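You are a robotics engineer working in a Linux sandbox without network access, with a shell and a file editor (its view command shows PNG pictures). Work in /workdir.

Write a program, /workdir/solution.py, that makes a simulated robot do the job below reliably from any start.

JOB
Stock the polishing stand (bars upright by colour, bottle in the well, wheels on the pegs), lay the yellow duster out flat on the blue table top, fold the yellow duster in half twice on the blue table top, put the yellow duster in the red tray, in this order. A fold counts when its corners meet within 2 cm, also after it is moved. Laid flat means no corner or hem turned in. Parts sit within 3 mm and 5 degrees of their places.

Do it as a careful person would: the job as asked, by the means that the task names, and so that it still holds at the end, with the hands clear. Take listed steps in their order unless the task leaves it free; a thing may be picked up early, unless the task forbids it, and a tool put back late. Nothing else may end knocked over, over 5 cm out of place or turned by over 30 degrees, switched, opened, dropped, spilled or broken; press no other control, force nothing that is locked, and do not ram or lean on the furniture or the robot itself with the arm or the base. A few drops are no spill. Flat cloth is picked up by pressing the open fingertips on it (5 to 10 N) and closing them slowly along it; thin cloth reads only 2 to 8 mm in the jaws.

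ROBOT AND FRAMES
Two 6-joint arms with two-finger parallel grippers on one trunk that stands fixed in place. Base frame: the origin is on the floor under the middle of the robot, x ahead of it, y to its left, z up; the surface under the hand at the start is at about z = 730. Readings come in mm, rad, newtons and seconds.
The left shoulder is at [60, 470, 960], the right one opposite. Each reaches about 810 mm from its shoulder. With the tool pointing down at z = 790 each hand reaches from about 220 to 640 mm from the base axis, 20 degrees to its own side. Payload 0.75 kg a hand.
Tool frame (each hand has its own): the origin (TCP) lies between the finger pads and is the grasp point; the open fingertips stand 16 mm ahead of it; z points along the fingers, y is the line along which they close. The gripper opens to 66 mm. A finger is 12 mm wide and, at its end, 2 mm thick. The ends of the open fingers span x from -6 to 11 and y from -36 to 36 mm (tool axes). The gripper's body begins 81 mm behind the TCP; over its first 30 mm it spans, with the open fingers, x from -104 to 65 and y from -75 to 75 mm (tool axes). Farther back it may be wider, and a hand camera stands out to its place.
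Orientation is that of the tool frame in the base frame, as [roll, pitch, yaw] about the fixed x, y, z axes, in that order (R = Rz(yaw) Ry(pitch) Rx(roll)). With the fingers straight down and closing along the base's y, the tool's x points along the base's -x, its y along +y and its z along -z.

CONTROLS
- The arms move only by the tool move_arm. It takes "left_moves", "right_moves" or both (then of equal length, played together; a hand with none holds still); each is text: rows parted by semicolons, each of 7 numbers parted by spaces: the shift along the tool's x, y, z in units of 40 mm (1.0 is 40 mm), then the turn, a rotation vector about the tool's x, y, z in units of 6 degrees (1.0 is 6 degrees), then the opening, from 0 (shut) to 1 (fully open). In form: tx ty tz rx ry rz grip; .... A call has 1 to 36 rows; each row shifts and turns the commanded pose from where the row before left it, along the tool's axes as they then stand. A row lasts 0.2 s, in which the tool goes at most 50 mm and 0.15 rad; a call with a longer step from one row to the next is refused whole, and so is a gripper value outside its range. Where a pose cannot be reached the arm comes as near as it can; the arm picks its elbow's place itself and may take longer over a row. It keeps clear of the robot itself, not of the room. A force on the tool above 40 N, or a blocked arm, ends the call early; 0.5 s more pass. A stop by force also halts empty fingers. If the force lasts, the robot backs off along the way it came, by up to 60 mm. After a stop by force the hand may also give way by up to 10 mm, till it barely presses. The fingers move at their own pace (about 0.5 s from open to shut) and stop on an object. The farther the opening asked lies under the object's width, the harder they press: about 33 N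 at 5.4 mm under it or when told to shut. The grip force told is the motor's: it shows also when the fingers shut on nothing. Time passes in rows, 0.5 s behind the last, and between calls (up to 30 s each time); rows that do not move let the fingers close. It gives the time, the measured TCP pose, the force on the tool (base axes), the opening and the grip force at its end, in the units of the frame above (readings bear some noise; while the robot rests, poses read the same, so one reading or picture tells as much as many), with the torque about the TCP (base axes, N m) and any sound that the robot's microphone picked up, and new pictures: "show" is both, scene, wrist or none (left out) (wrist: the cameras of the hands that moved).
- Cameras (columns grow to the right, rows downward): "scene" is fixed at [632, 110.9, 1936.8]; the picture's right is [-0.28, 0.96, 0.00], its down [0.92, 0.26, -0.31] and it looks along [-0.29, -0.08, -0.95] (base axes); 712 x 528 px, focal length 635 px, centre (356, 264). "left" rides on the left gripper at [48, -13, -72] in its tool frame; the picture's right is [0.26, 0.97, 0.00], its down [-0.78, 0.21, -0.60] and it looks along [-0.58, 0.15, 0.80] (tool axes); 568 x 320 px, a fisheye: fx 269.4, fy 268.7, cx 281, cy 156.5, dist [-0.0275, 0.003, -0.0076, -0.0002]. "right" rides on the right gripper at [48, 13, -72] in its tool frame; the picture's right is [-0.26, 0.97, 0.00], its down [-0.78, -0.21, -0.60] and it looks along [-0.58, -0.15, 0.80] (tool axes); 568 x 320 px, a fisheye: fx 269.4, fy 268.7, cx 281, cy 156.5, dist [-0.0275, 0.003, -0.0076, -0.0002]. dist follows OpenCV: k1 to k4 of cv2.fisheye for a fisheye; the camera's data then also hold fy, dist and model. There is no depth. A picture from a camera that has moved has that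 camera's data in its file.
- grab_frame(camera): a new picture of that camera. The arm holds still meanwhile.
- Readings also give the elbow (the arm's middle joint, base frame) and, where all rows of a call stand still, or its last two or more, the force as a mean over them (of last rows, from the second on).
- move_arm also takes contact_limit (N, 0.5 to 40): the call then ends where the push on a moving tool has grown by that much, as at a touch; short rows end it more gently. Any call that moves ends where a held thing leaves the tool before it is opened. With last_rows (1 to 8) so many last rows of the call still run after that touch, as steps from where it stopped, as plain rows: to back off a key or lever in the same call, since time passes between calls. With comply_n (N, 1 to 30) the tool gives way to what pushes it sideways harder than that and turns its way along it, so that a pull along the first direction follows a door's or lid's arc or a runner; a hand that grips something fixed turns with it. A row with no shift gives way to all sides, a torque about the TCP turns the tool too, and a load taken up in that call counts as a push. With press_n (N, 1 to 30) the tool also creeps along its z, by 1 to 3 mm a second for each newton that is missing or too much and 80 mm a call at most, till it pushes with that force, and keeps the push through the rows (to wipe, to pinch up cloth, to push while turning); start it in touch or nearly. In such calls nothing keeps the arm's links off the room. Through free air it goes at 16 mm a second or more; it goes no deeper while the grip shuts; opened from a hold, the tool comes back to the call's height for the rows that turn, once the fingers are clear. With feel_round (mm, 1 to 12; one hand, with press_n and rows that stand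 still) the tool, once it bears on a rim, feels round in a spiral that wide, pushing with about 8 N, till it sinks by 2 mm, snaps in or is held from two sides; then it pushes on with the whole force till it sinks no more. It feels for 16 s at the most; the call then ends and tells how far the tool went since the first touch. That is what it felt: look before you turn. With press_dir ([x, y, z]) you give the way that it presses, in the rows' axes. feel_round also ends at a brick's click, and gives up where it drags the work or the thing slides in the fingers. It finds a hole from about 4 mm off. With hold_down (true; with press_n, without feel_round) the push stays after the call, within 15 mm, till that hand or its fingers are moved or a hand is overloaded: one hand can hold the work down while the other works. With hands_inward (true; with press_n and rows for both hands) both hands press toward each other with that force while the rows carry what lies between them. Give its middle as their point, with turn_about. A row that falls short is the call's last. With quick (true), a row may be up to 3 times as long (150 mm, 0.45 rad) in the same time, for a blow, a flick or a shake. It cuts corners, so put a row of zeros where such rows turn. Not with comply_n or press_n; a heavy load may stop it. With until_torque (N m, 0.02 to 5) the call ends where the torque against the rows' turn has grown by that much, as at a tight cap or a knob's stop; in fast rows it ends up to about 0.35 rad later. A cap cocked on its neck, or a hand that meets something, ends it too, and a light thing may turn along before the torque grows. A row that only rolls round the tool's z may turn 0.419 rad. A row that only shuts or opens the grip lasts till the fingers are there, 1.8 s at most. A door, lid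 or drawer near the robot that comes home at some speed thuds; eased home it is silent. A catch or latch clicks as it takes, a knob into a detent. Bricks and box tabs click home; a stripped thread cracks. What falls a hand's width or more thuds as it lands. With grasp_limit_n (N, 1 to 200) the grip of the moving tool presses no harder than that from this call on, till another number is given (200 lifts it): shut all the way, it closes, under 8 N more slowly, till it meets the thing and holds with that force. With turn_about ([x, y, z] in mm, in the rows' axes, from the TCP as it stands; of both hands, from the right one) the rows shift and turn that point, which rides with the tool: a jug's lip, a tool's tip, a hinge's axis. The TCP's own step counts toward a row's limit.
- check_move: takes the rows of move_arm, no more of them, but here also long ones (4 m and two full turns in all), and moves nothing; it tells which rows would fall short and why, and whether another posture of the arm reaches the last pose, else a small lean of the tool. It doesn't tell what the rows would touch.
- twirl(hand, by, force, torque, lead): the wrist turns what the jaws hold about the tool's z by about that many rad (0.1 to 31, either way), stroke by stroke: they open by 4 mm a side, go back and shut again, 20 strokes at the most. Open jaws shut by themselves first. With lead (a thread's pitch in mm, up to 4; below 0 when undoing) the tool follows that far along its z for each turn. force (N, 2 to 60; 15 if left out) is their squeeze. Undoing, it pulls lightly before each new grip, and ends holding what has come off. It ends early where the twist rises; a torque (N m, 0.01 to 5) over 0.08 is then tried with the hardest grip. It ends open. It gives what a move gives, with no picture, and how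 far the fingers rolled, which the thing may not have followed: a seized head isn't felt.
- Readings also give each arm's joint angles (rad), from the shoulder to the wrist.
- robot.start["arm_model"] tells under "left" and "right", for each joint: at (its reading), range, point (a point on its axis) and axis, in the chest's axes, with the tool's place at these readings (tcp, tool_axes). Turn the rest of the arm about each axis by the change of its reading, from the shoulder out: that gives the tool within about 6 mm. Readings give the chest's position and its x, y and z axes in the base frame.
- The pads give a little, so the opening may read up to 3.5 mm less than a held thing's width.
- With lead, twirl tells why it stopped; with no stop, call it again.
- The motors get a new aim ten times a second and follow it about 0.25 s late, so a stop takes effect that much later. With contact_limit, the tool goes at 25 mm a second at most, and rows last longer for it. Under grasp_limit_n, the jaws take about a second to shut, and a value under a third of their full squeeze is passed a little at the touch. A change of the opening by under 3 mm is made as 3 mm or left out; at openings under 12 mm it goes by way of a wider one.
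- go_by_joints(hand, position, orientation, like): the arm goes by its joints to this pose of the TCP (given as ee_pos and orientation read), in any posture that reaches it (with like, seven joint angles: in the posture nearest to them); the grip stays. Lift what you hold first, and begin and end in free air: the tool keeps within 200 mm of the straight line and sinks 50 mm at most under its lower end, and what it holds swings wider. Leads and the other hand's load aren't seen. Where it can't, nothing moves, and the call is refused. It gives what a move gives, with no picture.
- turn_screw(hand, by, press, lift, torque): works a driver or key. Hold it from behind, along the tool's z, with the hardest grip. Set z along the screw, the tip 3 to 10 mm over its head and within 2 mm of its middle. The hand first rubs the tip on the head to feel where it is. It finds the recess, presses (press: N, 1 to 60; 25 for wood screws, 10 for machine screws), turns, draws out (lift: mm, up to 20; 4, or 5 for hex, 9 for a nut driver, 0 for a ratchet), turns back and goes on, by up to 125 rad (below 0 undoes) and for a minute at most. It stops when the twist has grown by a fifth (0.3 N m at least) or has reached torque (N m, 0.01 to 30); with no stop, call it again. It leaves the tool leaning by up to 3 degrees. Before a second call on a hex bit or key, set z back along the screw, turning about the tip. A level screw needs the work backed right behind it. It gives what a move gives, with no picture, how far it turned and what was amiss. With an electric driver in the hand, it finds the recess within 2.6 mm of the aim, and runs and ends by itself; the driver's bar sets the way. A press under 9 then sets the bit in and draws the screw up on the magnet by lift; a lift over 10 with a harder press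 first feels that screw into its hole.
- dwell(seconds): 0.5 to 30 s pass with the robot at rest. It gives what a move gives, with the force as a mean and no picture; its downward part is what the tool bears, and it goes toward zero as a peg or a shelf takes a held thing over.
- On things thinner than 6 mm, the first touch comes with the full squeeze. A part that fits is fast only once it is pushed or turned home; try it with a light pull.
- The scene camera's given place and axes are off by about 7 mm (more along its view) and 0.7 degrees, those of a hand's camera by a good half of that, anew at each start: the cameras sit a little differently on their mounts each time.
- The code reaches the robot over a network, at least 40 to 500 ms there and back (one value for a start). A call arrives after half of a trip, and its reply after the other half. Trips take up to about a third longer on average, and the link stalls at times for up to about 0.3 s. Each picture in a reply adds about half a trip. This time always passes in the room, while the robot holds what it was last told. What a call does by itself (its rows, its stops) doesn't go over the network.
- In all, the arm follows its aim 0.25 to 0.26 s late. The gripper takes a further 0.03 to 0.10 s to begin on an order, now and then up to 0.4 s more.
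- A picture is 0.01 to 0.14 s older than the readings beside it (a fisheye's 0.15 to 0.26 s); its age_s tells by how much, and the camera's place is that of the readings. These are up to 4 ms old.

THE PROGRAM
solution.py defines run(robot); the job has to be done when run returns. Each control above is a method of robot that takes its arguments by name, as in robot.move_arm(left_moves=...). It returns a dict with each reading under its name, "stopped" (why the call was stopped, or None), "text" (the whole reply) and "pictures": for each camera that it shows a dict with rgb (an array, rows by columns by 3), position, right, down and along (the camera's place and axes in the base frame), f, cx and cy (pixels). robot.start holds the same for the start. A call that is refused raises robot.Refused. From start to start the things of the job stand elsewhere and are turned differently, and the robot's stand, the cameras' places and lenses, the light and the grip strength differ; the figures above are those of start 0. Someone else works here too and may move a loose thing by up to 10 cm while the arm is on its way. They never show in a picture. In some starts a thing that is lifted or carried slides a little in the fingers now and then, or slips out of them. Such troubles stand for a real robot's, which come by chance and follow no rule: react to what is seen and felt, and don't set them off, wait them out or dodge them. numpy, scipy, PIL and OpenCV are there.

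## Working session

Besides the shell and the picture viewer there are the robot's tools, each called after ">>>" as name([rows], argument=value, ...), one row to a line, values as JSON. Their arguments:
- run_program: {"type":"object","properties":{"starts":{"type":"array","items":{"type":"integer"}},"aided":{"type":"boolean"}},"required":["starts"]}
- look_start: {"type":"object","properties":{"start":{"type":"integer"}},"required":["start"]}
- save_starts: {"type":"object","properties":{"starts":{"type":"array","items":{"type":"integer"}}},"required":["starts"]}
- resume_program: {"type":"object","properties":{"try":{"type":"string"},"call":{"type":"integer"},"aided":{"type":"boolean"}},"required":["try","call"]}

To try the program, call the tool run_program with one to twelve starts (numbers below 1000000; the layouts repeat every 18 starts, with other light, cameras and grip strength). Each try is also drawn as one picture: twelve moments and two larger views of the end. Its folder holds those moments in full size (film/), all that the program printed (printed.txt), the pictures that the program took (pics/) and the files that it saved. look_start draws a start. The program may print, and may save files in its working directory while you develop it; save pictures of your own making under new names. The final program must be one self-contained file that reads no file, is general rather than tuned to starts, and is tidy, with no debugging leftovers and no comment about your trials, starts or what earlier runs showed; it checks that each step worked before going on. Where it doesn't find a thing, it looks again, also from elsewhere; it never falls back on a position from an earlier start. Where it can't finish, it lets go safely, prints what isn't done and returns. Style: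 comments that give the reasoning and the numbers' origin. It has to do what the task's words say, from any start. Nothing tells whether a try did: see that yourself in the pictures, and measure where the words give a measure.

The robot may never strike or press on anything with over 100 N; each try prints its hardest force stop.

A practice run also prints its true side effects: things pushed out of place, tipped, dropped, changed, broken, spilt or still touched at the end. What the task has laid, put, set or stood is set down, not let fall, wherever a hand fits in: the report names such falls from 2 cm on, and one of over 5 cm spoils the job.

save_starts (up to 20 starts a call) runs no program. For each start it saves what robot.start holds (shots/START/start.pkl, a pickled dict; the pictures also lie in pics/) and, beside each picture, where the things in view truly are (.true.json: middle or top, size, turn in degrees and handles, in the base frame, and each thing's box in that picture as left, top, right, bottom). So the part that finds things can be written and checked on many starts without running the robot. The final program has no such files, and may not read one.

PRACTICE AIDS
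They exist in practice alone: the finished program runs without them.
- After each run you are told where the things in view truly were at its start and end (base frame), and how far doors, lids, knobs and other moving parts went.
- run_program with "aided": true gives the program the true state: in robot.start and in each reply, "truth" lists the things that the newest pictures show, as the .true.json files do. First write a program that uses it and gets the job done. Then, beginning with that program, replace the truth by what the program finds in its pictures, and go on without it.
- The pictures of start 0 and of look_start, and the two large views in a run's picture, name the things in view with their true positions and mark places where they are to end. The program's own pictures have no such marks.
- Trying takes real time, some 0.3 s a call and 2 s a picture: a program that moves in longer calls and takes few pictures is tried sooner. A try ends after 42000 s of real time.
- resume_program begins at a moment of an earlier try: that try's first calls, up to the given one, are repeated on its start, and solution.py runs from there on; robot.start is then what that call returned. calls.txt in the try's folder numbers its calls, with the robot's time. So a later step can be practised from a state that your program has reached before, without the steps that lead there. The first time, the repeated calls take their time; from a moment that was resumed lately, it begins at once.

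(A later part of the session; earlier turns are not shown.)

```bash
cd /workdir && cat src/55_cloth.py src/60_hands.py
```

```text
# ---------------------------------------------------------------- seeing the duster

SIDE = 292.0                            # of the square duster, measured in pictures of it lying flat
STEP = 2.0
SHORTEST_HEM = 85.0                     # on less there is no room for both hands


def cross(a, b):
    return a[..., 0] * b[..., 1] - a[..., 1] * b[..., 0]


class Corner:
    """A point of the outline with the directions of the two borders that leave it."""

    def __init__(self, point, legs, bow, view):
        self.point, self.legs = point, legs
        self.inward = unit(legs[0] + legs[1])
        self.angle = np.arccos(np.clip(legs[0] @ legs[1], -1, 1))
        # How unlike the duster's own corner it is, whose hems run straight and at a right angle: 1 to 2 for those.
        self.doubt = abs(self.angle - np.pi / 2) / (10 * DEG) + bow / 2
        # Folds make corners too, but mostly blunt ones, and their bulges are unevenly lit.
        grid = np.array([(a, b, 1) for a in range(5, 50, 3) for b in range(5, 50, 3) if a + b < 62], float)
        shade = np.log(view.colours(view.project(grid @ [[*legs[0], 0], [*legs[1], 0], at(point, 2)]), 0.5)[:, :2].mean(1) + 4)
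        uneven = np.std(shade - grid @ np.linalg.lstsq(grid, shade, rcond=None)[0])
        self.chance = 1 / (1 + np.exp(max(0.0, self.angle - np.pi / 2) / (10 * DEG)) * (uneven / 0.06) ** 1.6)

    @property
    def clean(self):
        return self.doubt < 3.3

    def inside(self, depth):
        return self.point + depth * self.inward


class Hem:
    """A straight stretch of the outline from a corner on; a whole one ends at the next corner."""

    def __init__(self, corner, end, side, whole):
        self.corner, self.end, self.whole = corner, end, whole
        self.way, self.length = unit(end - corner.point), norm(end - corner.point)
        self.inward = side * left_of(self.way)


class Cloth:
    """The duster's outline on the table, counterclockwise, with a point every STEP mm."""

    def __init__(self, view, blob, height):
        self.view = view
        contours = cv2.findContours(blob.astype(np.uint8), cv2.RETR_EXTERNAL, cv2.CHAIN_APPROX_NONE)[0]
        pixels = gaussian_filter1d(max(contours, key=len)[:, 0].astype(float), 1.0, axis=0, mode="wrap")
        pixels = self.on_edge(pixels)
        points = view.lift(pixels, height)[:, :2]
        if cross(points, np.roll(points, -1, 0)).sum() < 0:
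            points = points[::-1]
        along = np.r_[0, np.cumsum(norm(points - np.roll(points, -1, 0)))]
        self.outline = np.array([np.interp(np.arange(0, along[-1], STEP), along[:-1], axis) for axis in points.T]).T
        self.area = cross(points, np.roll(points, -1, 0)).sum() / 2
        self.middle = view.lift(mask_pixels(blob).mean(0), height)[:2]
        pixels = view.project(np.c_[self.outline, np.full(len(self.outline), TABLE_Z + height)])
        columns, rows = np.rint(pixels).astype(int).T
        self.free = view.shows(pixels) & grown(view.clear, -3)[rows.clip(0, blob.shape[0] - 1),
                                                               columns.clip(0, blob.shape[1] - 1)]

    def on_edge(self, pixels):
        """Move border pixels to where the colour is half way from yellow to its surroundings."""
        along = unit(np.roll(pixels, -2, 0) - np.roll(pixels, 2, 0))
        normals, offsets = np.c_[-along[:, 1], along[:, 0]], np.arange(-3, 3.1, 0.5)
        yellow = self.view.colours(pixels[:, None] + offsets[:, None] * normals[:, None]) @ (1.0, 0.3, -1.0)
        change = np.diff(yellow, axis=1) ** 2
        shift = change @ (offsets[1:] - 0.25) / (change.sum(1) + 1e-6)
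        return pixels + gaussian_filter1d(shift, 1.0, mode="wrap")[:, None] * normals

    def corners(self):
        """The outline's convex bends, sharpest first."""
        points, span = self.outline, int(30 / STEP)
        back, ahead = unit(np.roll(points, span, 0) - points), unit(np.roll(points, -span, 0) - points)
        angles = np.arctan2(cross(ahead, back), np.sum(ahead * back, 1)) % (2 * np.pi)
        found = []
        for k in np.argsort(angles):
            around = np.arange(k - span, k + span + 1) % len(points)
            if angles[k] > 140 * DEG or angles[around].min() < angles[k] or not self.free[around[5:-5]].all():
                continue
            lines, bow = [], 0.0
            for side in (1, -1):
                leg = (k + side * np.arange(int(8 / STEP), int(60 / STEP))) % len(points)
                leg = points[leg[self.free[leg]]] if self.free[leg].sum() > 8 else points[leg]
                axes = np.linalg.svd(leg - leg.mean(0))[2]
                lines.append((leg.mean(0), axes[0] * np.sign(axes[0] @ (leg.mean(0) - points[k]))))
                bow = max(bow, np.abs((leg - leg.mean(0)) @ axes[1]).max())
            (a, u), (b, v) = lines
            meet = a + u * cross(b - a, v) / (cross(u, v) + 1e-9)
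            blunt = norm(meet - points[k])
            found.append(Corner(meet if blunt < 8 else points[k], (u, v), max(bow, blunt / 3), self.view))
        return found

    def hems(self):
        """The straight stretches of the outline that begin at a corner, the most promising first."""
        corners, found = [corner for corner in self.corners() if corner.doubt < 4.5], []
        for corner, side in itertools.product(corners, (1, -1)):
            first = np.argmin(norm(self.outline - corner.point))
            indices = (first + side * np.arange(int((SIDE + 24) / STEP))) % len(self.outline)
            run = self.outline[indices] - corner.point
            for k in range(len(run) - 1, int(SHORTEST_HEM / STEP), -1):
                way, length = unit(run[k]), norm(run[k])
                if (np.abs(cross(run[:k], way)).max() < 4 + length / 30 and way @ corner.legs[side < 0] > np.cos(20 * DEG)
                        and length > SHORTEST_HEM and self.free[indices[:k]].mean() > 0.8):
                    partners = [other for other in corners if norm(other.point - corner.point - run[k]) < 28
                                and norm(other.point - corner.point) > SIDE - 30]
                    found.append(Hem(corner, partners[0].point if partners else corner.point + run[k], side,
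                                     bool(partners)))
                    break
        return sorted(found, key=lambda hem: -hem.length * (1 if hem.whole else hem.corner.chance ** 0.5))

    def rectangle(self):
        """Corners of the rectangle along whose sides most of the outline runs, counterclockwise."""
        points = self.outline[self.free]
        (x, y), size, angle = cv2.minAreaRect(points.astype(np.float32))

        def misses(v):
            local = np.abs((points - v[:2]) @ rot_z(v[2])[:2, :2])
            return (local - v[3:]).max(1)

        v = least_squares(misses, [x, y, angle * DEG, size[0] / 2, size[1] / 2], loss="cauchy",
                          f_scale=2.0, x_scale=[1, 1, 0.01, 1, 1]).x
        return v[:2] + (v[3:] * [(1, 1), (-1, 1), (-1, -1), (1, -1)]) @ rot_z(v[2])[:2, :2].T

    def frame(self):
        """That rectangle's middle, the direction of its sides that point away from the robot, and its depth and width."""
        corners = self.rectangle()
        sides = np.roll(corners, -1, 0) - corners
        k = np.argmax(unit(sides)[:, 0])
        return corners.mean(0), unit(sides[k]), norm(sides[[k, k - 1]])

    def chord(self, point, way, half_width=12.0):
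        """The middle and the length of the cloth's extent along `way` through a point."""
        offsets = self.outline - point
        along = offsets[np.abs(cross(offsets, way)) < half_width] @ way
        if not along.min(initial=0) < 0 < along.max(initial=0):
            raise Lost
        back, front = np.median(along[along < 0]), np.median(along[along > 0])
        return point + (back + front) / 2 * way, front - back

    def nearest(self, point):
        return self.outline[np.argmin(norm(self.outline - point))]

    def inside(self, point, depth, aside):
        """The spot `depth` inside the outline, so far clockwise from a point of it."""
        k = np.argmin(norm(self.outline - point)) - int(aside / STEP)
        before, here, after = self.outline[np.arange(k - 6, k + 7, 6) % len(self.outline)]
        return here + depth * left_of(unit(after - before))

    def flat(self):
        """Whether the whole square shows, with four sharp corners."""
        corners = self.rectangle()
        sharp = [corner.point for corner in self.corners() if corner.doubt < 3.6]
        return (self.area > 0.965 * SIDE ** 2 and np.abs(sides_of(corners) - SIDE).max() < 9 and len(sharp) == 4
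                and self.shortfall(corners) < 16)

    def shortfall(self, corners):
        """How far the outline stays from the worst of these corners."""
        return max(norm(self.outline - corner).min() for corner in corners)


def sides_of(corners):
    return norm(corners - np.roll(corners, -1, 0))


def cloth_in(view, height=2.0):
    """The duster as a picture shows it, taken to lie so high over the table; None if it doesn't show."""
    found = blobs(grown(grown(view.painted("yellow"), 2), -2), 300)
    return Cloth(view, found[0], height) if found else None
# ---------------------------------------------------------------- pinching and carrying cloth

PINCH = np.array([TIP_X, 0.0, TIP])     # where the fingertips meet, in the tool frame
SPAN = 36.0                             # the opening with which a pinch begins; from less the cloth slips out
PRESS = 6.0                             # N; with the joints' friction the fingertips then press about 9
TILTS = np.arange(-24, 79, 3) * DEG
# Corner points of what the hand has within the box of its body: bracket, rails, camera, wrist and fingers.
HAND_SHAPE = np.vstack([box_points(-104, 0, -42, 42, -111, -81), box_points(-28, 28, -75, 75, -111, -81),
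                        box_points(30, 72, -34, 34, -110, -61), box_points(-45, 45, -45, 45, -260, -140),
                        box_points(-2, 9, -20, 20, TIP, TIP)])


class Lost(Exception):
    """A hand did not get the duster, or no longer has it."""


def tips_at(point, heading, lean=0.0, pitch=0.0, roll=0.0):
    """A hand with its fingertips at a point, and the ridge in its jaws along `heading`. The fingers swing from
    straight down by `lean` along the ridge, which leaves the jaws level, and then by `pitch` to its left."""
    R = rot(pitch * rot_z(heading)[:, 0]) @ hand_turn(heading, lean) @ rot_z(-roll)
    return Pose(point - R @ PINCH, R)


def reaching(arm, point, heading, least=-np.inf, roll=0.0):
    """Such poses for each of the TILTS in the arm's plane, with no less lean than `least`."""
    off = bearing(arm, point) - heading
    leans = np.maximum(least, np.arcsin(np.sin(TILTS) * np.cos(off)))
    pitches = np.arctan(np.tan(TILTS) * np.sin(off))
    return [tips_at(point, heading, lean, pitch, roll) for lean, pitch in zip(leans, pitches)]


def least_lean(apart):
    """Hands that face each other have to lean apart by so much, or their brackets meet."""
    return min(36 * DEG, (255 - apart) * 0.22 * DEG)


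def tips(arm):
    return arm.pose(PINCH)


def holding(arm):
    return 0.8 < arm.width < 16         # empty jaws read 0, a pinch of the duster 2 and more


def angle_of(way):
    return np.arctan2(way[1], way[0])


def left_of(way):
    return np.array([-way[1], way[0]])


def bearing(arm, point):
    """The heading from the shoulder to a point: leaning this way lengthens the reach most."""
    return angle_of(point[:2] - arm.shoulder[:2])


def heading_of(pose):
    """The heading that a hand has when it is set upright by the shortest turn."""
    axis = np.cross(pose.R[:, 2], -UP)
    return angle_of(-rot(unit(axis) * np.arctan2(norm(axis), -pose.R[2, 2])) @ pose.R[:, 0])


def hands_gaps(lefts, rights):
    """The gap between the hands for each pair of these poses: the widest slab that fits between them."""
    yaw = angle_of(lefts[0](PINCH) - rights[0](PINCH))
    normals = np.array([(rot_z(yaw + turn * DEG) @ rot_y(tilt * DEG))[:, 0]
                        for turn in (-30, 0, 30) for tilt in range(-45, 46, 15)]).T
    left, right = (np.array([pose(HAND_SHAPE) for pose in poses]) @ normals for poses in (lefts, rights))
    return (left.min(1)[:, None] - right.max(1)).max(2)


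def paced(stations, speed):
    """One row of numbers for each row of a move through these stations."""
    lengths = np.r_[0, np.cumsum(norm(np.diff(stations, axis=0)) + 1e-3)]
    marks = lengths[-1] * np.r_[0, eased(lengths[-1] / speed)]
    return np.array([np.interp(marks, lengths, column) for column in np.transpose(stations)]).T


def laying(run, length):
    """(way gone, height) for laying down what hangs `length` below the fingertips, on a run of that length.

    The lower hem touches down at once and is swept along the table, so that it trails and can't turn
    under. Then the hands come down on the arc on which a chain that drags on the table is just taut.
    """
    return [(20, 0.85 * length), (run - 0.68 * length - 12, 0.78 * length), (run - 0.46 * length - 12, 0.66 * length),
            (run - 0.27 * length - 12, 0.47 * length), (run - 0.09 * length - 12, 0.22 * length + 6), (run, 24), (run, 8)]


class Pincher(Stocker):
    rolls = None                        # by how much each hand, as it pinched, was turned from facing the other

    def carried(self, arm, options):
        """A path through one of each row's poses: it tilts the hand as little and as smoothly as the reach and
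        the things around allow. The first row of `options` is where the hand stands."""
        offs = np.array([rotvec(arm.pose.R @ pose.R.T) for pose in options[0]])
        first = np.argmin(norm(offs))
        columns, body = self.obstacles(), hand_points(8)
        change = np.abs(TILTS - TILTS[:, None])
        change += 99 * (change > 7 * DEG)
        totals, rows, choices = 9 * change[first], [], []
        for k, poses in enumerate(options[1:], 1):
            askew = rot(offs[first] * max(0.0, 1 - k / max(12, 0.6 * len(options))))     # what the hand is turned otherwise goes out on the way
            rows.append([Pose(pose(PINCH) - askew @ pose.R @ PINCH, askew @ pose.R) for pose in poses])
            costs = 0.3 * np.abs(TILTS) + [100 * max(0.0, 0.05 - arm.room(pose)) + 0.3 * max(0.0, 15 - min(
                columns.clearance(pose(body)), pose(HAND_BODY)[:, 2].min() - TABLE_Z)) for pose in rows[-1]]
            choices.append((totals + change).argmin(1))
            totals = (totals + change).min(1) + costs
        path, k = [], totals.argmin()
        for poses, choice in zip(rows[::-1], choices[::-1]):
            path.insert(0, poses[k])
            k = choice[k]
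        gap, room = min(columns.clearance(pose(body)) for pose in path), min(arm.room(pose) for pose in path)
        if gap < 8 or room < 0: note("CARRY TIGHT", arm.name, gap, room)
        return path

    def carry(self, arm, points, heading=None, speed=22.0):
        """Take the fingertips through the points. The hand ends turned to `heading`, or else in line with the arm."""
        points = paced([tips(arm), *points], speed)
        near, far = bearing(arm, points[0]), bearing(arm, points[-1])
        headings = np.linspace(near + wrap(heading_of(arm.pose) - near),
                               far + (0.0 if heading is None else wrap(heading - far)), len(points))
        self.bear({arm: self.carried(arm, [reaching(arm, *row) for row in zip(points, headings)])})

    def carry_both(self, middles, apart, speed=22.0, toe=0.0):
        """Take the middle between both hands' fingertips through the points. By the second one the hands are
        side by side and so far apart. With `toe` they turn the ends of what they hold away from the robot."""
        left, right = tips(self.left), tips(self.right)
        undone = np.maximum(0.0, 1 - np.arange(len(middles) + 1) / 2)
        yaws, spans = undone * wrap(angle_of(left - right) - np.pi / 2), apart + undone * (norm(left - right) - apart)
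        stations = paced(np.c_[[(left + right) / 2, *middles], 200 * yaws, spans], speed)    # a turn counts 200 mm a rad
        paths = {arm: self.carried(arm, [
            reaching(arm, (x, y, z) + side * span / 2 * rot_z(turn / 200)[:, 1], turn / 200 - side * np.pi / 2,
                     least_lean(span), self.rolls[arm.name] - side * toe) for x, y, z, turn, span in stations])
            for arm, side in zip(self.arms, (1, -1))}
        gap = min(hands_gaps([a], [b]).min() for a, b in zip(*paths.values()))
        if gap < 10: note("HANDS TIGHT", gap)
        self.bear(paths)

    def bear(self, paths):
        if self.play(paths):
            raise Lost
        self.check_hold(*paths)

    def check_hold(self, *arms):
        if not all(holding(arm) for arm in arms):
            raise Lost

    def pinch_options(self, arm, spot, along, turns, span):
        """(cost, pose) for the ways to pinch at a spot, with the ridge turned from the direction `along` by
        one of `turns`. Upright and unturned is best."""
        columns, points, ahead = self.obstacles(), hand_points(span), bearing(arm, spot)
        options = []
        for turn, flip in itertools.product(np.multiply(turns, DEG), (0, np.pi)):
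            heading = angle_of(along) + turn + flip
            off = abs(wrap(heading - ahead))
            for lean in np.arange(-36, 37, 6) * DEG if off < 150 * DEG else ():
                pose = tips_at(at(spot, 0), heading, lean)
                if min(arm.room(pose), arm.room(hovering(pose, 75))) > 0.02:
                    gap = min(columns.clearance(pose(points)), columns.clearance(hovering(pose, 75)(points)))
                    if gap > 4:
                        options.append((1.5 * abs(lean) + lean ** 2 + abs(turn) + 0.25 * off - min(gap, 20) / 20, pose))
        return options

    def pinch_pose(self, arm, spot, along, turns=(0,), span=SPAN):
        """The best of those poses, or None."""
        options = self.pinch_options(arm, spot, along, turns, span)
        return min(options, key=lambda option: option[0], default=(0, None))[1]

    def best_pair(self, lefts, rights):
        """Of both hands' options, the cheapest pair (cost, left pose, right pose) that leaves room between the
        hands, and with which the wrists can turn till the hands are side by side; or None."""
        if not lefts or not rights:
            return None
        turn = wrap(np.pi / 2 - angle_of(lefts[0][1](PINCH) - rights[0][1](PINCH)))
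        costs = [np.array([cost + 99 * (abs(wrap(heading_of(pose) - bearing(arm, pose.p)) + turn) > 145 * DEG)
                           for cost, pose in options]) for arm, options in zip(self.arms, (lefts, rights))]
        lefts, rights = ([pose for _, pose in options] for options in (lefts, rights))
        totals = costs[0][:, None] + costs[1] + 99 * (hands_gaps(lefts, rights) < 15) + abs(turn) / 2
        i, k = np.unravel_index(totals.argmin(), totals.shape)
        return (totals[i, k], lefts[i], rights[k]) if totals[i, k] < 50 and abs(turn) < 112 * DEG else None

    def pinch_both(self, left, right, span=SPAN):
        """Pinch at both poses, the farther one first. Returns how far apart the fingertips are."""
        facing = angle_of(left(PINCH) - right(PINCH))
        self.rolls = {"left": heading_of(left) - facing - np.pi, "right": heading_of(right) - facing}
        for arm, pose in sorted(zip(self.arms, (left, right)), key=lambda pair: -pair[1].p[0]):
            self.pinch(arm, pose, span)
        return norm(tips(self.left) - tips(self.right))

    def pinch(self, arm, pose, span=SPAN, shift=(0.0, 0.0)):
        """Press the open fingertips on the table at a pose and close them, going by `shift` meanwhile."""
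        if pose is None:
            raise Lost
        self.fly(arm, hovering(pose, 75), opening=span)
        self.go(arm, hovering(pose, 18), speed=15)
        self.play({arm: [pose.raised(9)]})
        self.press(arm, PRESS, 8)
        here = arm.pose
        note("pressed", arm.name, tips(arm), here.p - pose.p, arm.force, "heading", heading_of(pose) / DEG, "lean", np.arccos(min(1, -pose.R[2, 2])) / DEG)
        widths = np.r_[np.linspace(span, 13, int(span / 6) - 1)[1:], 0, 0]       # the jaws take no small steps under 12 mm
        self.play({arm: [here.moved(np.r_[shift, 0] * (1 - width / span)) for width in widths]}, {arm: widths},
                  pressing=True, press_n=PRESS, press_dir=list(arm.aim_R.T @ -UP), grasp_limit_n=200)
        note("pinched", arm.name, arm.pose.p - pose.p, arm.force, arm.width)
        self.check_hold(arm)

    def let_go(self, *arms):
        self.hold_still({arm: 24.0 for arm in arms}, 2)
        self.play({arm: line(arm.pose, hovering(arm.pose, FLIGHT), 15) for arm in arms})
```

```bash
cd /workdir && cat src/00_head.py src/10_arm.py src/45_room.py src/80_fold.py
```

```text
"""Stock the polishing stand, spread the duster, fold it twice and put it in the tray.

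Lengths are mm, angles rad, poses in the base frame unless a name says otherwise.
"""
import itertools

import cv2
import numpy as np
from scipy.ndimage import gaussian_filter1d, map_coordinates
from scipy.optimize import least_squares
from scipy.spatial.transform import Rotation

TABLE_Z = 730.0
TABLE_HALF = np.array([240.0, 500.0])
PLATFORM_X, PLATFORM_Z = 182.0, 836.0   # front edge and top of the slab that carries the arms
TIP = 16.0                              # the fingertips stand this far ahead of the TCP
FULL_OPEN = 66.0
UP = np.array([0.0, 0.0, 1.0])
DOWN = np.diag([-1.0, 1.0, -1.0])       # fingers down, closing along y, hand camera on the robot's side
DEG = np.pi / 180


class Failed(Exception):
    """A step could not be done."""


def rot_z(angle):
    c, s = np.cos(angle), np.sin(angle)
    return np.array([[c, -s, 0.0], [s, c, 0.0], [0.0, 0.0, 1.0]])


def rot_y(angle):
    c, s = np.cos(angle), np.sin(angle)
    return np.array([[c, 0.0, s], [0.0, 1.0, 0.0], [-s, 0.0, c]])


def rot(vector):
    return cv2.Rodrigues(np.asarray(vector, float))[0]


def rotvec(matrix):
    return Rotation.from_matrix(matrix).as_rotvec()


def wrap(angle, period=2 * np.pi):
    return (angle + period / 2) % period - period / 2


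def unit(vector):
    return vector / (np.linalg.norm(vector, axis=-1, keepdims=True) + 1e-12)


def norm(vector):
    return np.linalg.norm(vector, axis=-1)


def at(xy, height):
    """The point that lies `height` over the table at xy."""
    return np.array([xy[0], xy[1], TABLE_Z + height])


def hand_turn(yaw, lean=0.0):
    """Tool axes with the jaws level: `lean` swings the fingers from straight down toward heading `yaw`."""
    return rot_z(yaw) @ rot_y(-lean) @ DOWN


class Pose:
    """A rigid placement; `a * b` chains two, `a(points)` carries points into the outer frame."""

    def __init__(self, p=(0.0, 0.0, 0.0), R=np.eye(3)):
        self.p, self.R = np.array(p, float), np.array(R, float)

    def __mul__(self, other):
        return Pose(self(other.p), self.R @ other.R)

    def __call__(self, points):
        return np.asarray(points, float) @ self.R.T + self.p

    def inv(self):
        return Pose(-self.R.T @ self.p, self.R.T)

    def moved(self, shift, turn=(0.0, 0.0, 0.0)):
        """Shifted, and turned about its own origin, along the outer axes."""
        return Pose(self.p + shift, rot(turn) @ self.R)

    def raised(self, height):
        return Pose(self.p + height * UP, self.R)

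    def backed(self, distance):
        """Drawn back along its own z."""
        return Pose(self.p - distance * self.R[:, 2], self.R)

    def toward(self, other, part):
        return self.moved(part * (other.p - self.p), part * rotvec(other.R @ self.R.T))

    @property
    def yaw(self):
        return np.arctan2(self.R[1, 0], self.R[0, 0])


def on_table(x, y, yaw=0.0):
    return Pose((x, y, TABLE_Z), rot_z(yaw))
# ---------------------------------------------------------------- arms

ROW_MM, ROW_RAD = 48.0, 0.145           # just under what a row may do


class Arm:
    """One arm. Its joint angles are taken in the right arm's sense and always with the elbow up."""

    def __init__(self, name, start):
        self.name = name
        model = start["arm_model"][name]
        points, chest = np.array(model["point"]), np.array([0.0, 0.0, start["chest position"][2]])
        upper = points[3] - points[1]
        self.shoulder = points[1] + chest
        self.upper, self.fore = norm(upper), norm(points[5] - points[3])
        self.hand = norm(np.array(model["tcp"]) - points[5])
        self.crook = np.arctan2(norm(upper[:2]), upper[2]) - model["at"][1]
        ranges = np.delete(np.array(model["range"]), 2, axis=0)
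        # Stay off the joints' ends, off the stretched elbow and off the straight wrist.
        self.low = np.maximum(ranges[:, 0] + 0.08, [-9, -9, self.crook + 0.27, -2.0, 0.2, -9])
        self.high = np.minimum(ranges[:, 1] - 0.06, [9, 9, 2.75, 2.0, 9, 9])
        self.offset = np.zeros(6)       # true joint angles less their readings, found by calibration
        self.side = np.zeros(6)         # the way each joint last moved, -1 to 1
        self.slack = np.zeros(3)        # how far the aim lies inside what the hand presses on
        self.aim_R = DOWN.copy()        # rows are given in the commanded axes; they start straight down
        self.opening = FULL_OPEN
        self.read(start)

    def read(self, reply):
        turn = Rotation.from_euler("xyz", reply[self.name + "_orientation"]).as_matrix()
        self.read_pose = Pose(reply[self.name + "_ee_pos"], turn)
        self.read_q = self.solve(self.read_pose)
        self.width = reply[self.name + "_width"]
        self.force = np.array(reply[self.name + "_contact_force"])

    @property
    def q(self):
        return self.read_q + self.offset

    @property
    def pose(self):
        return self.forward(self.q)

    def joints_at(self, q):
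        """Elbow and wrist."""
        heading = rot_z(q[0])
        elbow = self.shoulder + heading @ rot_y(q[1] + self.crook)[:, 2] * self.upper
        return elbow, elbow + heading @ rot_y(q[1] + q[2])[:, 2] * self.fore

    def forward(self, q):
        R = rot_z(q[0]) @ rot_y(q[1] + q[2]) @ rot_z(q[3]) @ rot_y(q[4]) @ rot_z(q[5])
        return Pose(self.joints_at(q)[1] + self.hand * R[:, 2], R)

    def solve(self, pose):
        """Joint angles for a tool pose; beyond its reach the arm comes out stretched."""
        w = pose.p - self.hand * pose.R[:, 2] - self.shoulder
        cos_bend = (w @ w - self.upper ** 2 - self.fore ** 2) / (2 * self.upper * self.fore)
        bend = np.arccos(np.clip(cos_bend, -1, 1))
        slope = np.arctan2(np.hypot(w[0], w[1]), w[2])
        slope -= np.arctan2(self.fore * np.sin(bend), self.upper + self.fore * np.cos(bend))
        heading = np.arctan2(w[1], w[0])
        M = (rot_z(heading) @ rot_y(slope + bend)).T @ pose.R
        return np.array([heading, slope - self.crook, bend + self.crook, np.arctan2(M[1, 2], M[0, 2]),
                         np.arccos(np.clip(M[2, 2], -1, 1)), np.arctan2(M[2, 1], -M[2, 0])])

    def room(self, pose):
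        """How far the joint nearest to its limit stays off it; below zero the pose is out of reach."""
        q = self.solve(pose)
        return min((q - self.low).min(), (self.high - q).min())

    def play(self, q):
        """How far friction leaves each joint behind its aim: half the gap between the step responses
        in the two directions. It grows with the load, so at the shoulder with the wrist's reach."""
        reach = norm((self.joints_at(q)[1] - self.shoulder)[:2])
        return np.array([2.2, 2.5 + 0.028 * reach, 4.0, 2.0, 2.0, 1.0]) * 1e-3

    def aims(self, path):
        """Poses to command so that the true hand runs through `path`, friction allowed for."""
        last, side = self.q, self.side.copy()
        poses, sides = [self.forward(self.read_q + self.play(last) * side).moved(self.slack)], [side]
        for pose in path:
            q = np.clip(self.solve(pose), self.low - 0.05, self.high + 0.05)
            side = np.clip(side + (q - last) / 1e-3, -1, 1)     # a step of 2 mrad counts as a reversal
            poses.append(self.forward(q - self.offset + self.play(q) * side))
            sides.append(side)
            last = q
        return poses, sides

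    def swing(self, goal, here=None, speed=34.0):
        """A path through free air: the TCP on a straight line, the wrist unwinding as its joints must."""
        here = here or self.pose
        q0, q1 = self.solve(here), self.solve(goal)

        def along(part):
            by_joints = self.forward(q0 + part * (q1 - q0))
            return Pose(here.p + part * (goal.p - here.p), by_joints.R)

        steps = [along(part) for part in np.linspace(0, 1, 9)]
        if min(self.room(pose) for pose in steps[1:-1]) < min(0.0, self.room(here)):
            def along(part):
                return self.forward(q0 + part * (q1 - q0))
            steps = [along(part) for part in np.linspace(0, 1, 9)]
        return [along(part) for part in eased(rows_needed(steps, speed))]


def rows_needed(poses, speed):
    pairs = list(zip(poses, poses[1:]))
    return max(sum(norm(b.p - a.p) for a, b in pairs) / speed,
               sum(norm(rotvec(b.R @ a.R.T)) for a, b in pairs) / 0.11)


def eased(rows):
    """Fractions of a way that takes `rows` rows at full speed, with a soft start and stop."""
    count = int(np.ceil(rows + (1.5 if rows > 1 else 0.5)))
    index = np.arange(count) + 0.5
    pace = np.minimum(1.0, np.minimum(index, count - index) / 1.5)
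    return np.cumsum(pace) / pace.sum()


def line(start, goal, speed=30.0):
    """A straight path, `speed` mm a row at the most."""
    return [start.toward(goal, part) for part in eased(rows_needed([start, goal], speed))]


def through(poses, speed=30.0):
    return [pose for a, b in zip(poses, poses[1:]) for pose in line(a, b, speed)]


class Mover:
    """Plays paths of true tool poses on the robot."""

    def __init__(self, robot):
        self.robot = robot
        self.left, self.right = Arm("left", robot.start), Arm("right", robot.start)
        self.arms = (self.left, self.right)

    def other(self, arm):
        return self.left if arm is self.right else self.right

    def play(self, paths, openings=None, pressing=False, **options):
        """Run {arm: poses}. `openings` gives an arm one width, or one for each pose.

        With `pressing` the path ends against something. Returns why the robot stopped, or None.
        """
        count = max(len(path) for path in paths.values())
        tracks = {}
        for arm, path in paths.items():
            widths = list(np.atleast_1d((openings or {}).get(arm, arm.opening)))
            widths += widths[-1:] * (count - len(widths))
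            tracks[arm] = (*arm.aims(list(path) + [path[-1]] * (count - len(path))), widths)
        rows = {arm: [] for arm in paths}
        for i in range(count):
            pieces = max(max(norm(aims[i + 1].p - aims[i].p) / ROW_MM,
                             norm(rotvec(aims[i + 1].R @ aims[i].R.T)) / ROW_RAD)
                         for aims, _, _ in tracks.values())
            pieces = int(pieces) + 1
            for arm, (aims, sides, widths) in tracks.items():
                step = ((aims[i + 1].p - aims[i].p) / pieces, rotvec(aims[i + 1].R @ aims[i].R.T) / pieces)
                rows[arm] += [(*step, widths[i], sides[i + 1])] * pieces
        stopped = None
        for first in range(0, len(next(iter(rows.values()))), 36):
            stopped = self.send({arm: rows[arm][first:first + 36] for arm in paths}, options)
            if stopped:
                break
        for arm, path in paths.items():
            short = path[-1].p[2] - arm.pose.p[2]
            arm.slack = min(0.0, short) * UP if pressing and not stopped else np.zeros(3)
        return stopped

    def send(self, rows, options):
        texts, turns = {}, {}
        for arm, steps in rows.items():
            R, lines, turns[arm] = arm.aim_R, [], []
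            for shift, turn, width, _ in steps:
                numbers = [*(R.T @ shift / 40), *(R.T @ turn / (6 * DEG)), np.clip(width / FULL_OPEN, 0, 1)]
                lines.append(" ".join("%.5f" % number for number in numbers))
                R = rot(turn) @ R
                turns[arm].append(R)
            texts[arm.name + "_moves"] = ";".join(lines)
        reply = self.robot.move_arm(**texts, **options)
        for arm in self.arms:
            arm.read(reply)
        for arm, steps in rows.items():
            done = -1
            if reply["stopped"]:
                words = reply["stopped"].replace(":", " ").replace(",", " ").split()
                numbers = [int(b) for a, b in zip(words, words[1:]) if a == "row" and b.isdigit()]
                done = min(numbers[0], len(steps)) - 1 if numbers else -1
            arm.aim_R, arm.opening, arm.side = turns[arm][done], steps[done][2], steps[done][3]
            if norm(rotvec(arm.aim_R @ arm.read_pose.R.T)) > 5 * DEG:
                arm.aim_R = arm.read_pose.R     # the robot has taken its aim back to where it stands
        return reply["stopped"]

    def go(self, arm, *goals, speed=30.0, opening=None, **options):
        """Straight lines through the goals."""
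        openings = None if opening is None else {arm: opening}
        return self.play({arm: through([arm.pose, *goals], speed)}, openings, **options)

    def hold_still(self, openings, rows=1, **options):
        """Rows without motion, in which the fingers go to {arm: width, or one width for each row}."""
        steps = {arm: [(np.zeros(3), np.zeros(3), width, arm.side) for width in np.resize(widths, rows)]
                 for arm, widths in openings.items()}
        return self.send(steps, options)

    def press(self, arm, force, way):
        """Creep straight down, by about `way` mm, till the hand pushes with `force`."""
        rows = min(36, int(max(0.0, way) / 3.2) + 4)        # through the air it creeps 16 mm a second
        self.play({arm: [arm.pose.raised(-1.5)] * rows}, pressing=True,
                  press_n=force, press_dir=list(arm.aim_R.T @ -UP))

    def settle(self, goals, within=1.2, tries=3):
        """Correct what friction has left between the hands and their goals."""
        for _ in range(tries):
            off = {arm: [goal] for arm, goal in goals.items()
                   if norm((arm.pose.p - goal.p) * [1, 1, 0.5]) > within}
            if not off:
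                return
            self.play(off)
# ---------------------------------------------------------------- keeping the hand clear

TIP_X = 3.4                             # the middle of the fingertips along the tool's x
FLIGHT = 105.0                          # over the table; the tallest thing, the bottle in its well, is 86


def spaced(*ranges):
    return np.array(list(itertools.product(*(np.linspace(a, b, int((b - a) / 14) + 2) if b > a else [a]
                                             for a, b in ranges))))


# The gripper's body as described, and a box round the camera.
HAND_BODY = np.vstack([spaced((-104, 65), (-75, 75), (-81, -81)), spaced((30, 72), (-34, 34), (-61, -61)),
                       spaced((72, 72), (-34, 34), (-110, -75)), spaced((65, 65), (-75, 75), (-125, -95)),
                       spaced((-104, -104), (-40, 40), (-125, -95)), spaced((45, 45), (-40, 40), (-200, -140))])


def hand_points(width):
    """Points on the hand in the tool frame. The fingers widen and thicken from their tips on."""
    fingers = [(x, side * (width / 2 + out), TIP - up) for up in range(0, 76, 6) for side in (-1, 1)
               for x in (-1.4 - 0.19 * up, 8.2 + 0.15 * up) for out in (0.0, 2 + 0.6 * up)]
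    return np.vstack([fingers, HAND_BODY])


class Columns:
    """Obstacles as upright columns: (pose, half sizes, rounding, top over the table) each."""

    def __init__(self, columns):
        self.middles = np.array([pose.p[:2] for pose, *_ in columns])
        self.turns = np.exp(-1j * np.array([pose.yaw for pose, *_ in columns]))
        self.halves, self.radii, self.tops = (np.array([column[k] for column in columns], float) for k in (1, 2, 3))

    def clearance(self, points):
        local = ((points[:, None, :2] - self.middles) @ (1, 1j)) * self.turns
        dx, dy = np.abs(local.real) - self.halves[:, 0], np.abs(local.imag) - self.halves[:, 1]
        aside = np.hypot(dx.clip(0), dy.clip(0)) + np.maximum(dx, dy).clip(None, 0) - self.radii
        over = points[:, 2:] - TABLE_Z - self.tops
        return (np.hypot(aside.clip(0), over.clip(0)) + np.maximum(aside, over).clip(None, 0)).min()


class Pilot(Finder):
    """Moves the hands between the things."""

    def obstacles(self, but=None):
        stand = self.stand
        columns = [(on_table(PLATFORM_X - 500, 0), (500, 590), 0, PLATFORM_Z - TABLE_Z),
                   (self.table * Pose((TABLE_HALF[0] + 470, 0, 0)), (500, 2000), 0, 2000),    # the wall's rails
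                   (stand * Pose((np.mean(RACK[:2]), np.mean(RACK[2:]), 0)),
                    (np.ptp(RACK[:2]) / 2, np.ptp(RACK[2:]) / 2), 0, RACK_TOP),
                   (stand * Pose((*WELL, 0)), (0, 0), WELL_RADIUS, RACK_TOP)]
        columns += [(stand * Pose((*peg, 0)), (0, 0), 5, PEG_TOP) for peg in PEGS]
        columns += [(self.tray * Pose(R=rot_z(k * np.pi / 2)) * Pose((TRAY_HALF - 3, 0, 0)), (3, TRAY_HALF), 0, TRAY_RIM)
                    for k in range(4)]
        for part in self.loose + self.seated:
            if part is but:
                continue
            top = part.points[:, 2].max() - TABLE_Z
            if part.upright and part.kind != "bar":
                columns.append((part.pose, (0, 0), SHAPES[part.kind][:, 0].max(), top))
            else:
                (x, y), size, angle = cv2.minAreaRect(part.points[:, :2].astype(np.float32))
                columns.append((on_table(x, y, angle * DEG), np.divide(size, 2), 0, top))
        return Columns(columns)

    def fly(self, arm, goal, load=np.zeros((0, 3)), opening=None, but=None):
        """Swing to a goal, by the lowest arc that keeps the hand and its load (tool frame) clear."""
        columns, here = self.obstacles(but), arm.pose
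        points = np.vstack([hand_points(max(arm.width, opening or 0)), load])
        enough = min(15.0, columns.clearance(here(points)) - 3, columns.clearance(goal(points)) - 3)
        ways = []
        for height in (0, FLIGHT + 10, FLIGHT + 50, FLIGHT + 100):
            a, b = (pose.raised(max(0.0, TABLE_Z + height - pose(points)[:, 2].min())) for pose in (here, goal))
            path = (line(here, a) if a.p[2] > here.p[2] else []) + arm.swing(b, a)
            path += line(b, goal) if b.p[2] > goal.p[2] else []
            ways.append((min(columns.clearance(pose(points)) for pose in path), path))
            if ways[-1][0] > enough:
                break
        return self.play({arm: max(ways, key=lambda way: way[0])[1]}, None if opening is None else {arm: opening})
# ---------------------------------------------------------------- folding, and the tray

INSET = 24.0                            # the first fold's line is pinched this far in from the side hems
HALF_HANG = SIDE / 2 - 11               # of the halves below the pinch


class Folder(Spreader):
    """Folds by pinching the fold's own line: lifted there, the halves hang side by side and are laid down as one."""

    def fold_across(self, cloth):
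        """The first fold: both hands take the middles of the side hems, and the far half ends on top."""
        middle, ahead, _ = cloth.frame()
        across = left_of(ahead)
        middle, width = cloth.chord(middle, across)
        spots = {arm: cloth.chord(middle + side * (width / 2 - INSET) * across, ahead)[0] for arm, side in zip(self.arms, (1, -1))}
        note("spots", *spots.values())
        pair = self.best_pair(*(self.pinch_options(arm, spot, across, (0,), SPAN) for arm, spot in spots.items()))
        if not pair:
            raise Lost
        apart = self.pinch_both(*pair[1:])
        cloth_truth(self, "pinched!")
        end, run = self.bed - (SIDE / 2 - 45) * X, HALF_HANG + 70
        self.carry_both([at(middle, 150), at(end + (run - 10) * X, 160), at(end + run * X, HALF_HANG + 8)], apart, 15)
        cloth_truth(self, "hung!")
        self.carry_both([at(end + (run - step) * X, height) for step, height in laying(run, HALF_HANG)], apart, 17)
        cloth_truth(self, "laid")
        self.let_go(*self.arms)

    def fold_along(self, cloth):
        """The second fold: the left hand takes the strip's middle, and its right half ends on top."""
        arm = self.left
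        middle, ahead, _ = cloth.frame()
        across = left_of(ahead)
        spot = cloth.chord(middle + 20 * ahead, across, 35)[0] - 20 * ahead - 3 * across
        note("spot", spot)
        self.pinch(arm, self.pinch_pose(arm, spot, ahead))
        cloth_truth(self, "pinched!")
        end, run = np.array([spot[0] + 10, self.bed[1] + 110]), HALF_HANG + 70
        self.carry(arm, [at(spot, 150), at(end - (run - 10) * Y, 160), at(end - run * Y, HALF_HANG + 8)], 0.0, 15)
        cloth_truth(self, "hung!")
        self.carry(arm, [at(end - (run - step) * Y, height + 2) for step, height in laying(run, HALF_HANG)], 0.0, 17)
        cloth_truth(self, "laid")
        self.let_go(arm)

    def into_tray(self, cloth):
        """Take the packet by its folded edge and lay it in the tray.

        A pinch from above would get the top layer only. So one finger pins all the layers and stays,
        while the other comes from the bare table and turns the edge up against it.
        """
        arm, span, inset = self.left, 60.0, 32.0
        middle, ahead, _ = cloth.frame()
        across = left_of(ahead)
        middle, length = cloth.chord(middle, across, 30)
        pose = self.pinch_pose(arm, middle + (length / 2 - inset + span / 2) * across, ahead, span=span)
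        self.pinch(arm, pose, span, -0.45 * span * across)
        cloth_truth(self, "pinched!")
        way = self.tray.R[:2, 1]
        end = self.tray.p[:2] + 50 * way
        self.carry(arm, [at(tips(arm)[:2] - 20 * across, 100), at(tips(arm)[:2] - 40 * across, 180),
                         at(end - 150 * way, 180)], self.tray.yaw, 15)
        cloth_truth(self, "hung!")
        self.carry(arm, [at(end - step * way, height) for step, height in ((130, 157), (97, 107), (37, 67), (18, 30), (0, 14))],
                   self.tray.yaw, 15)
        self.let_go(arm)
```

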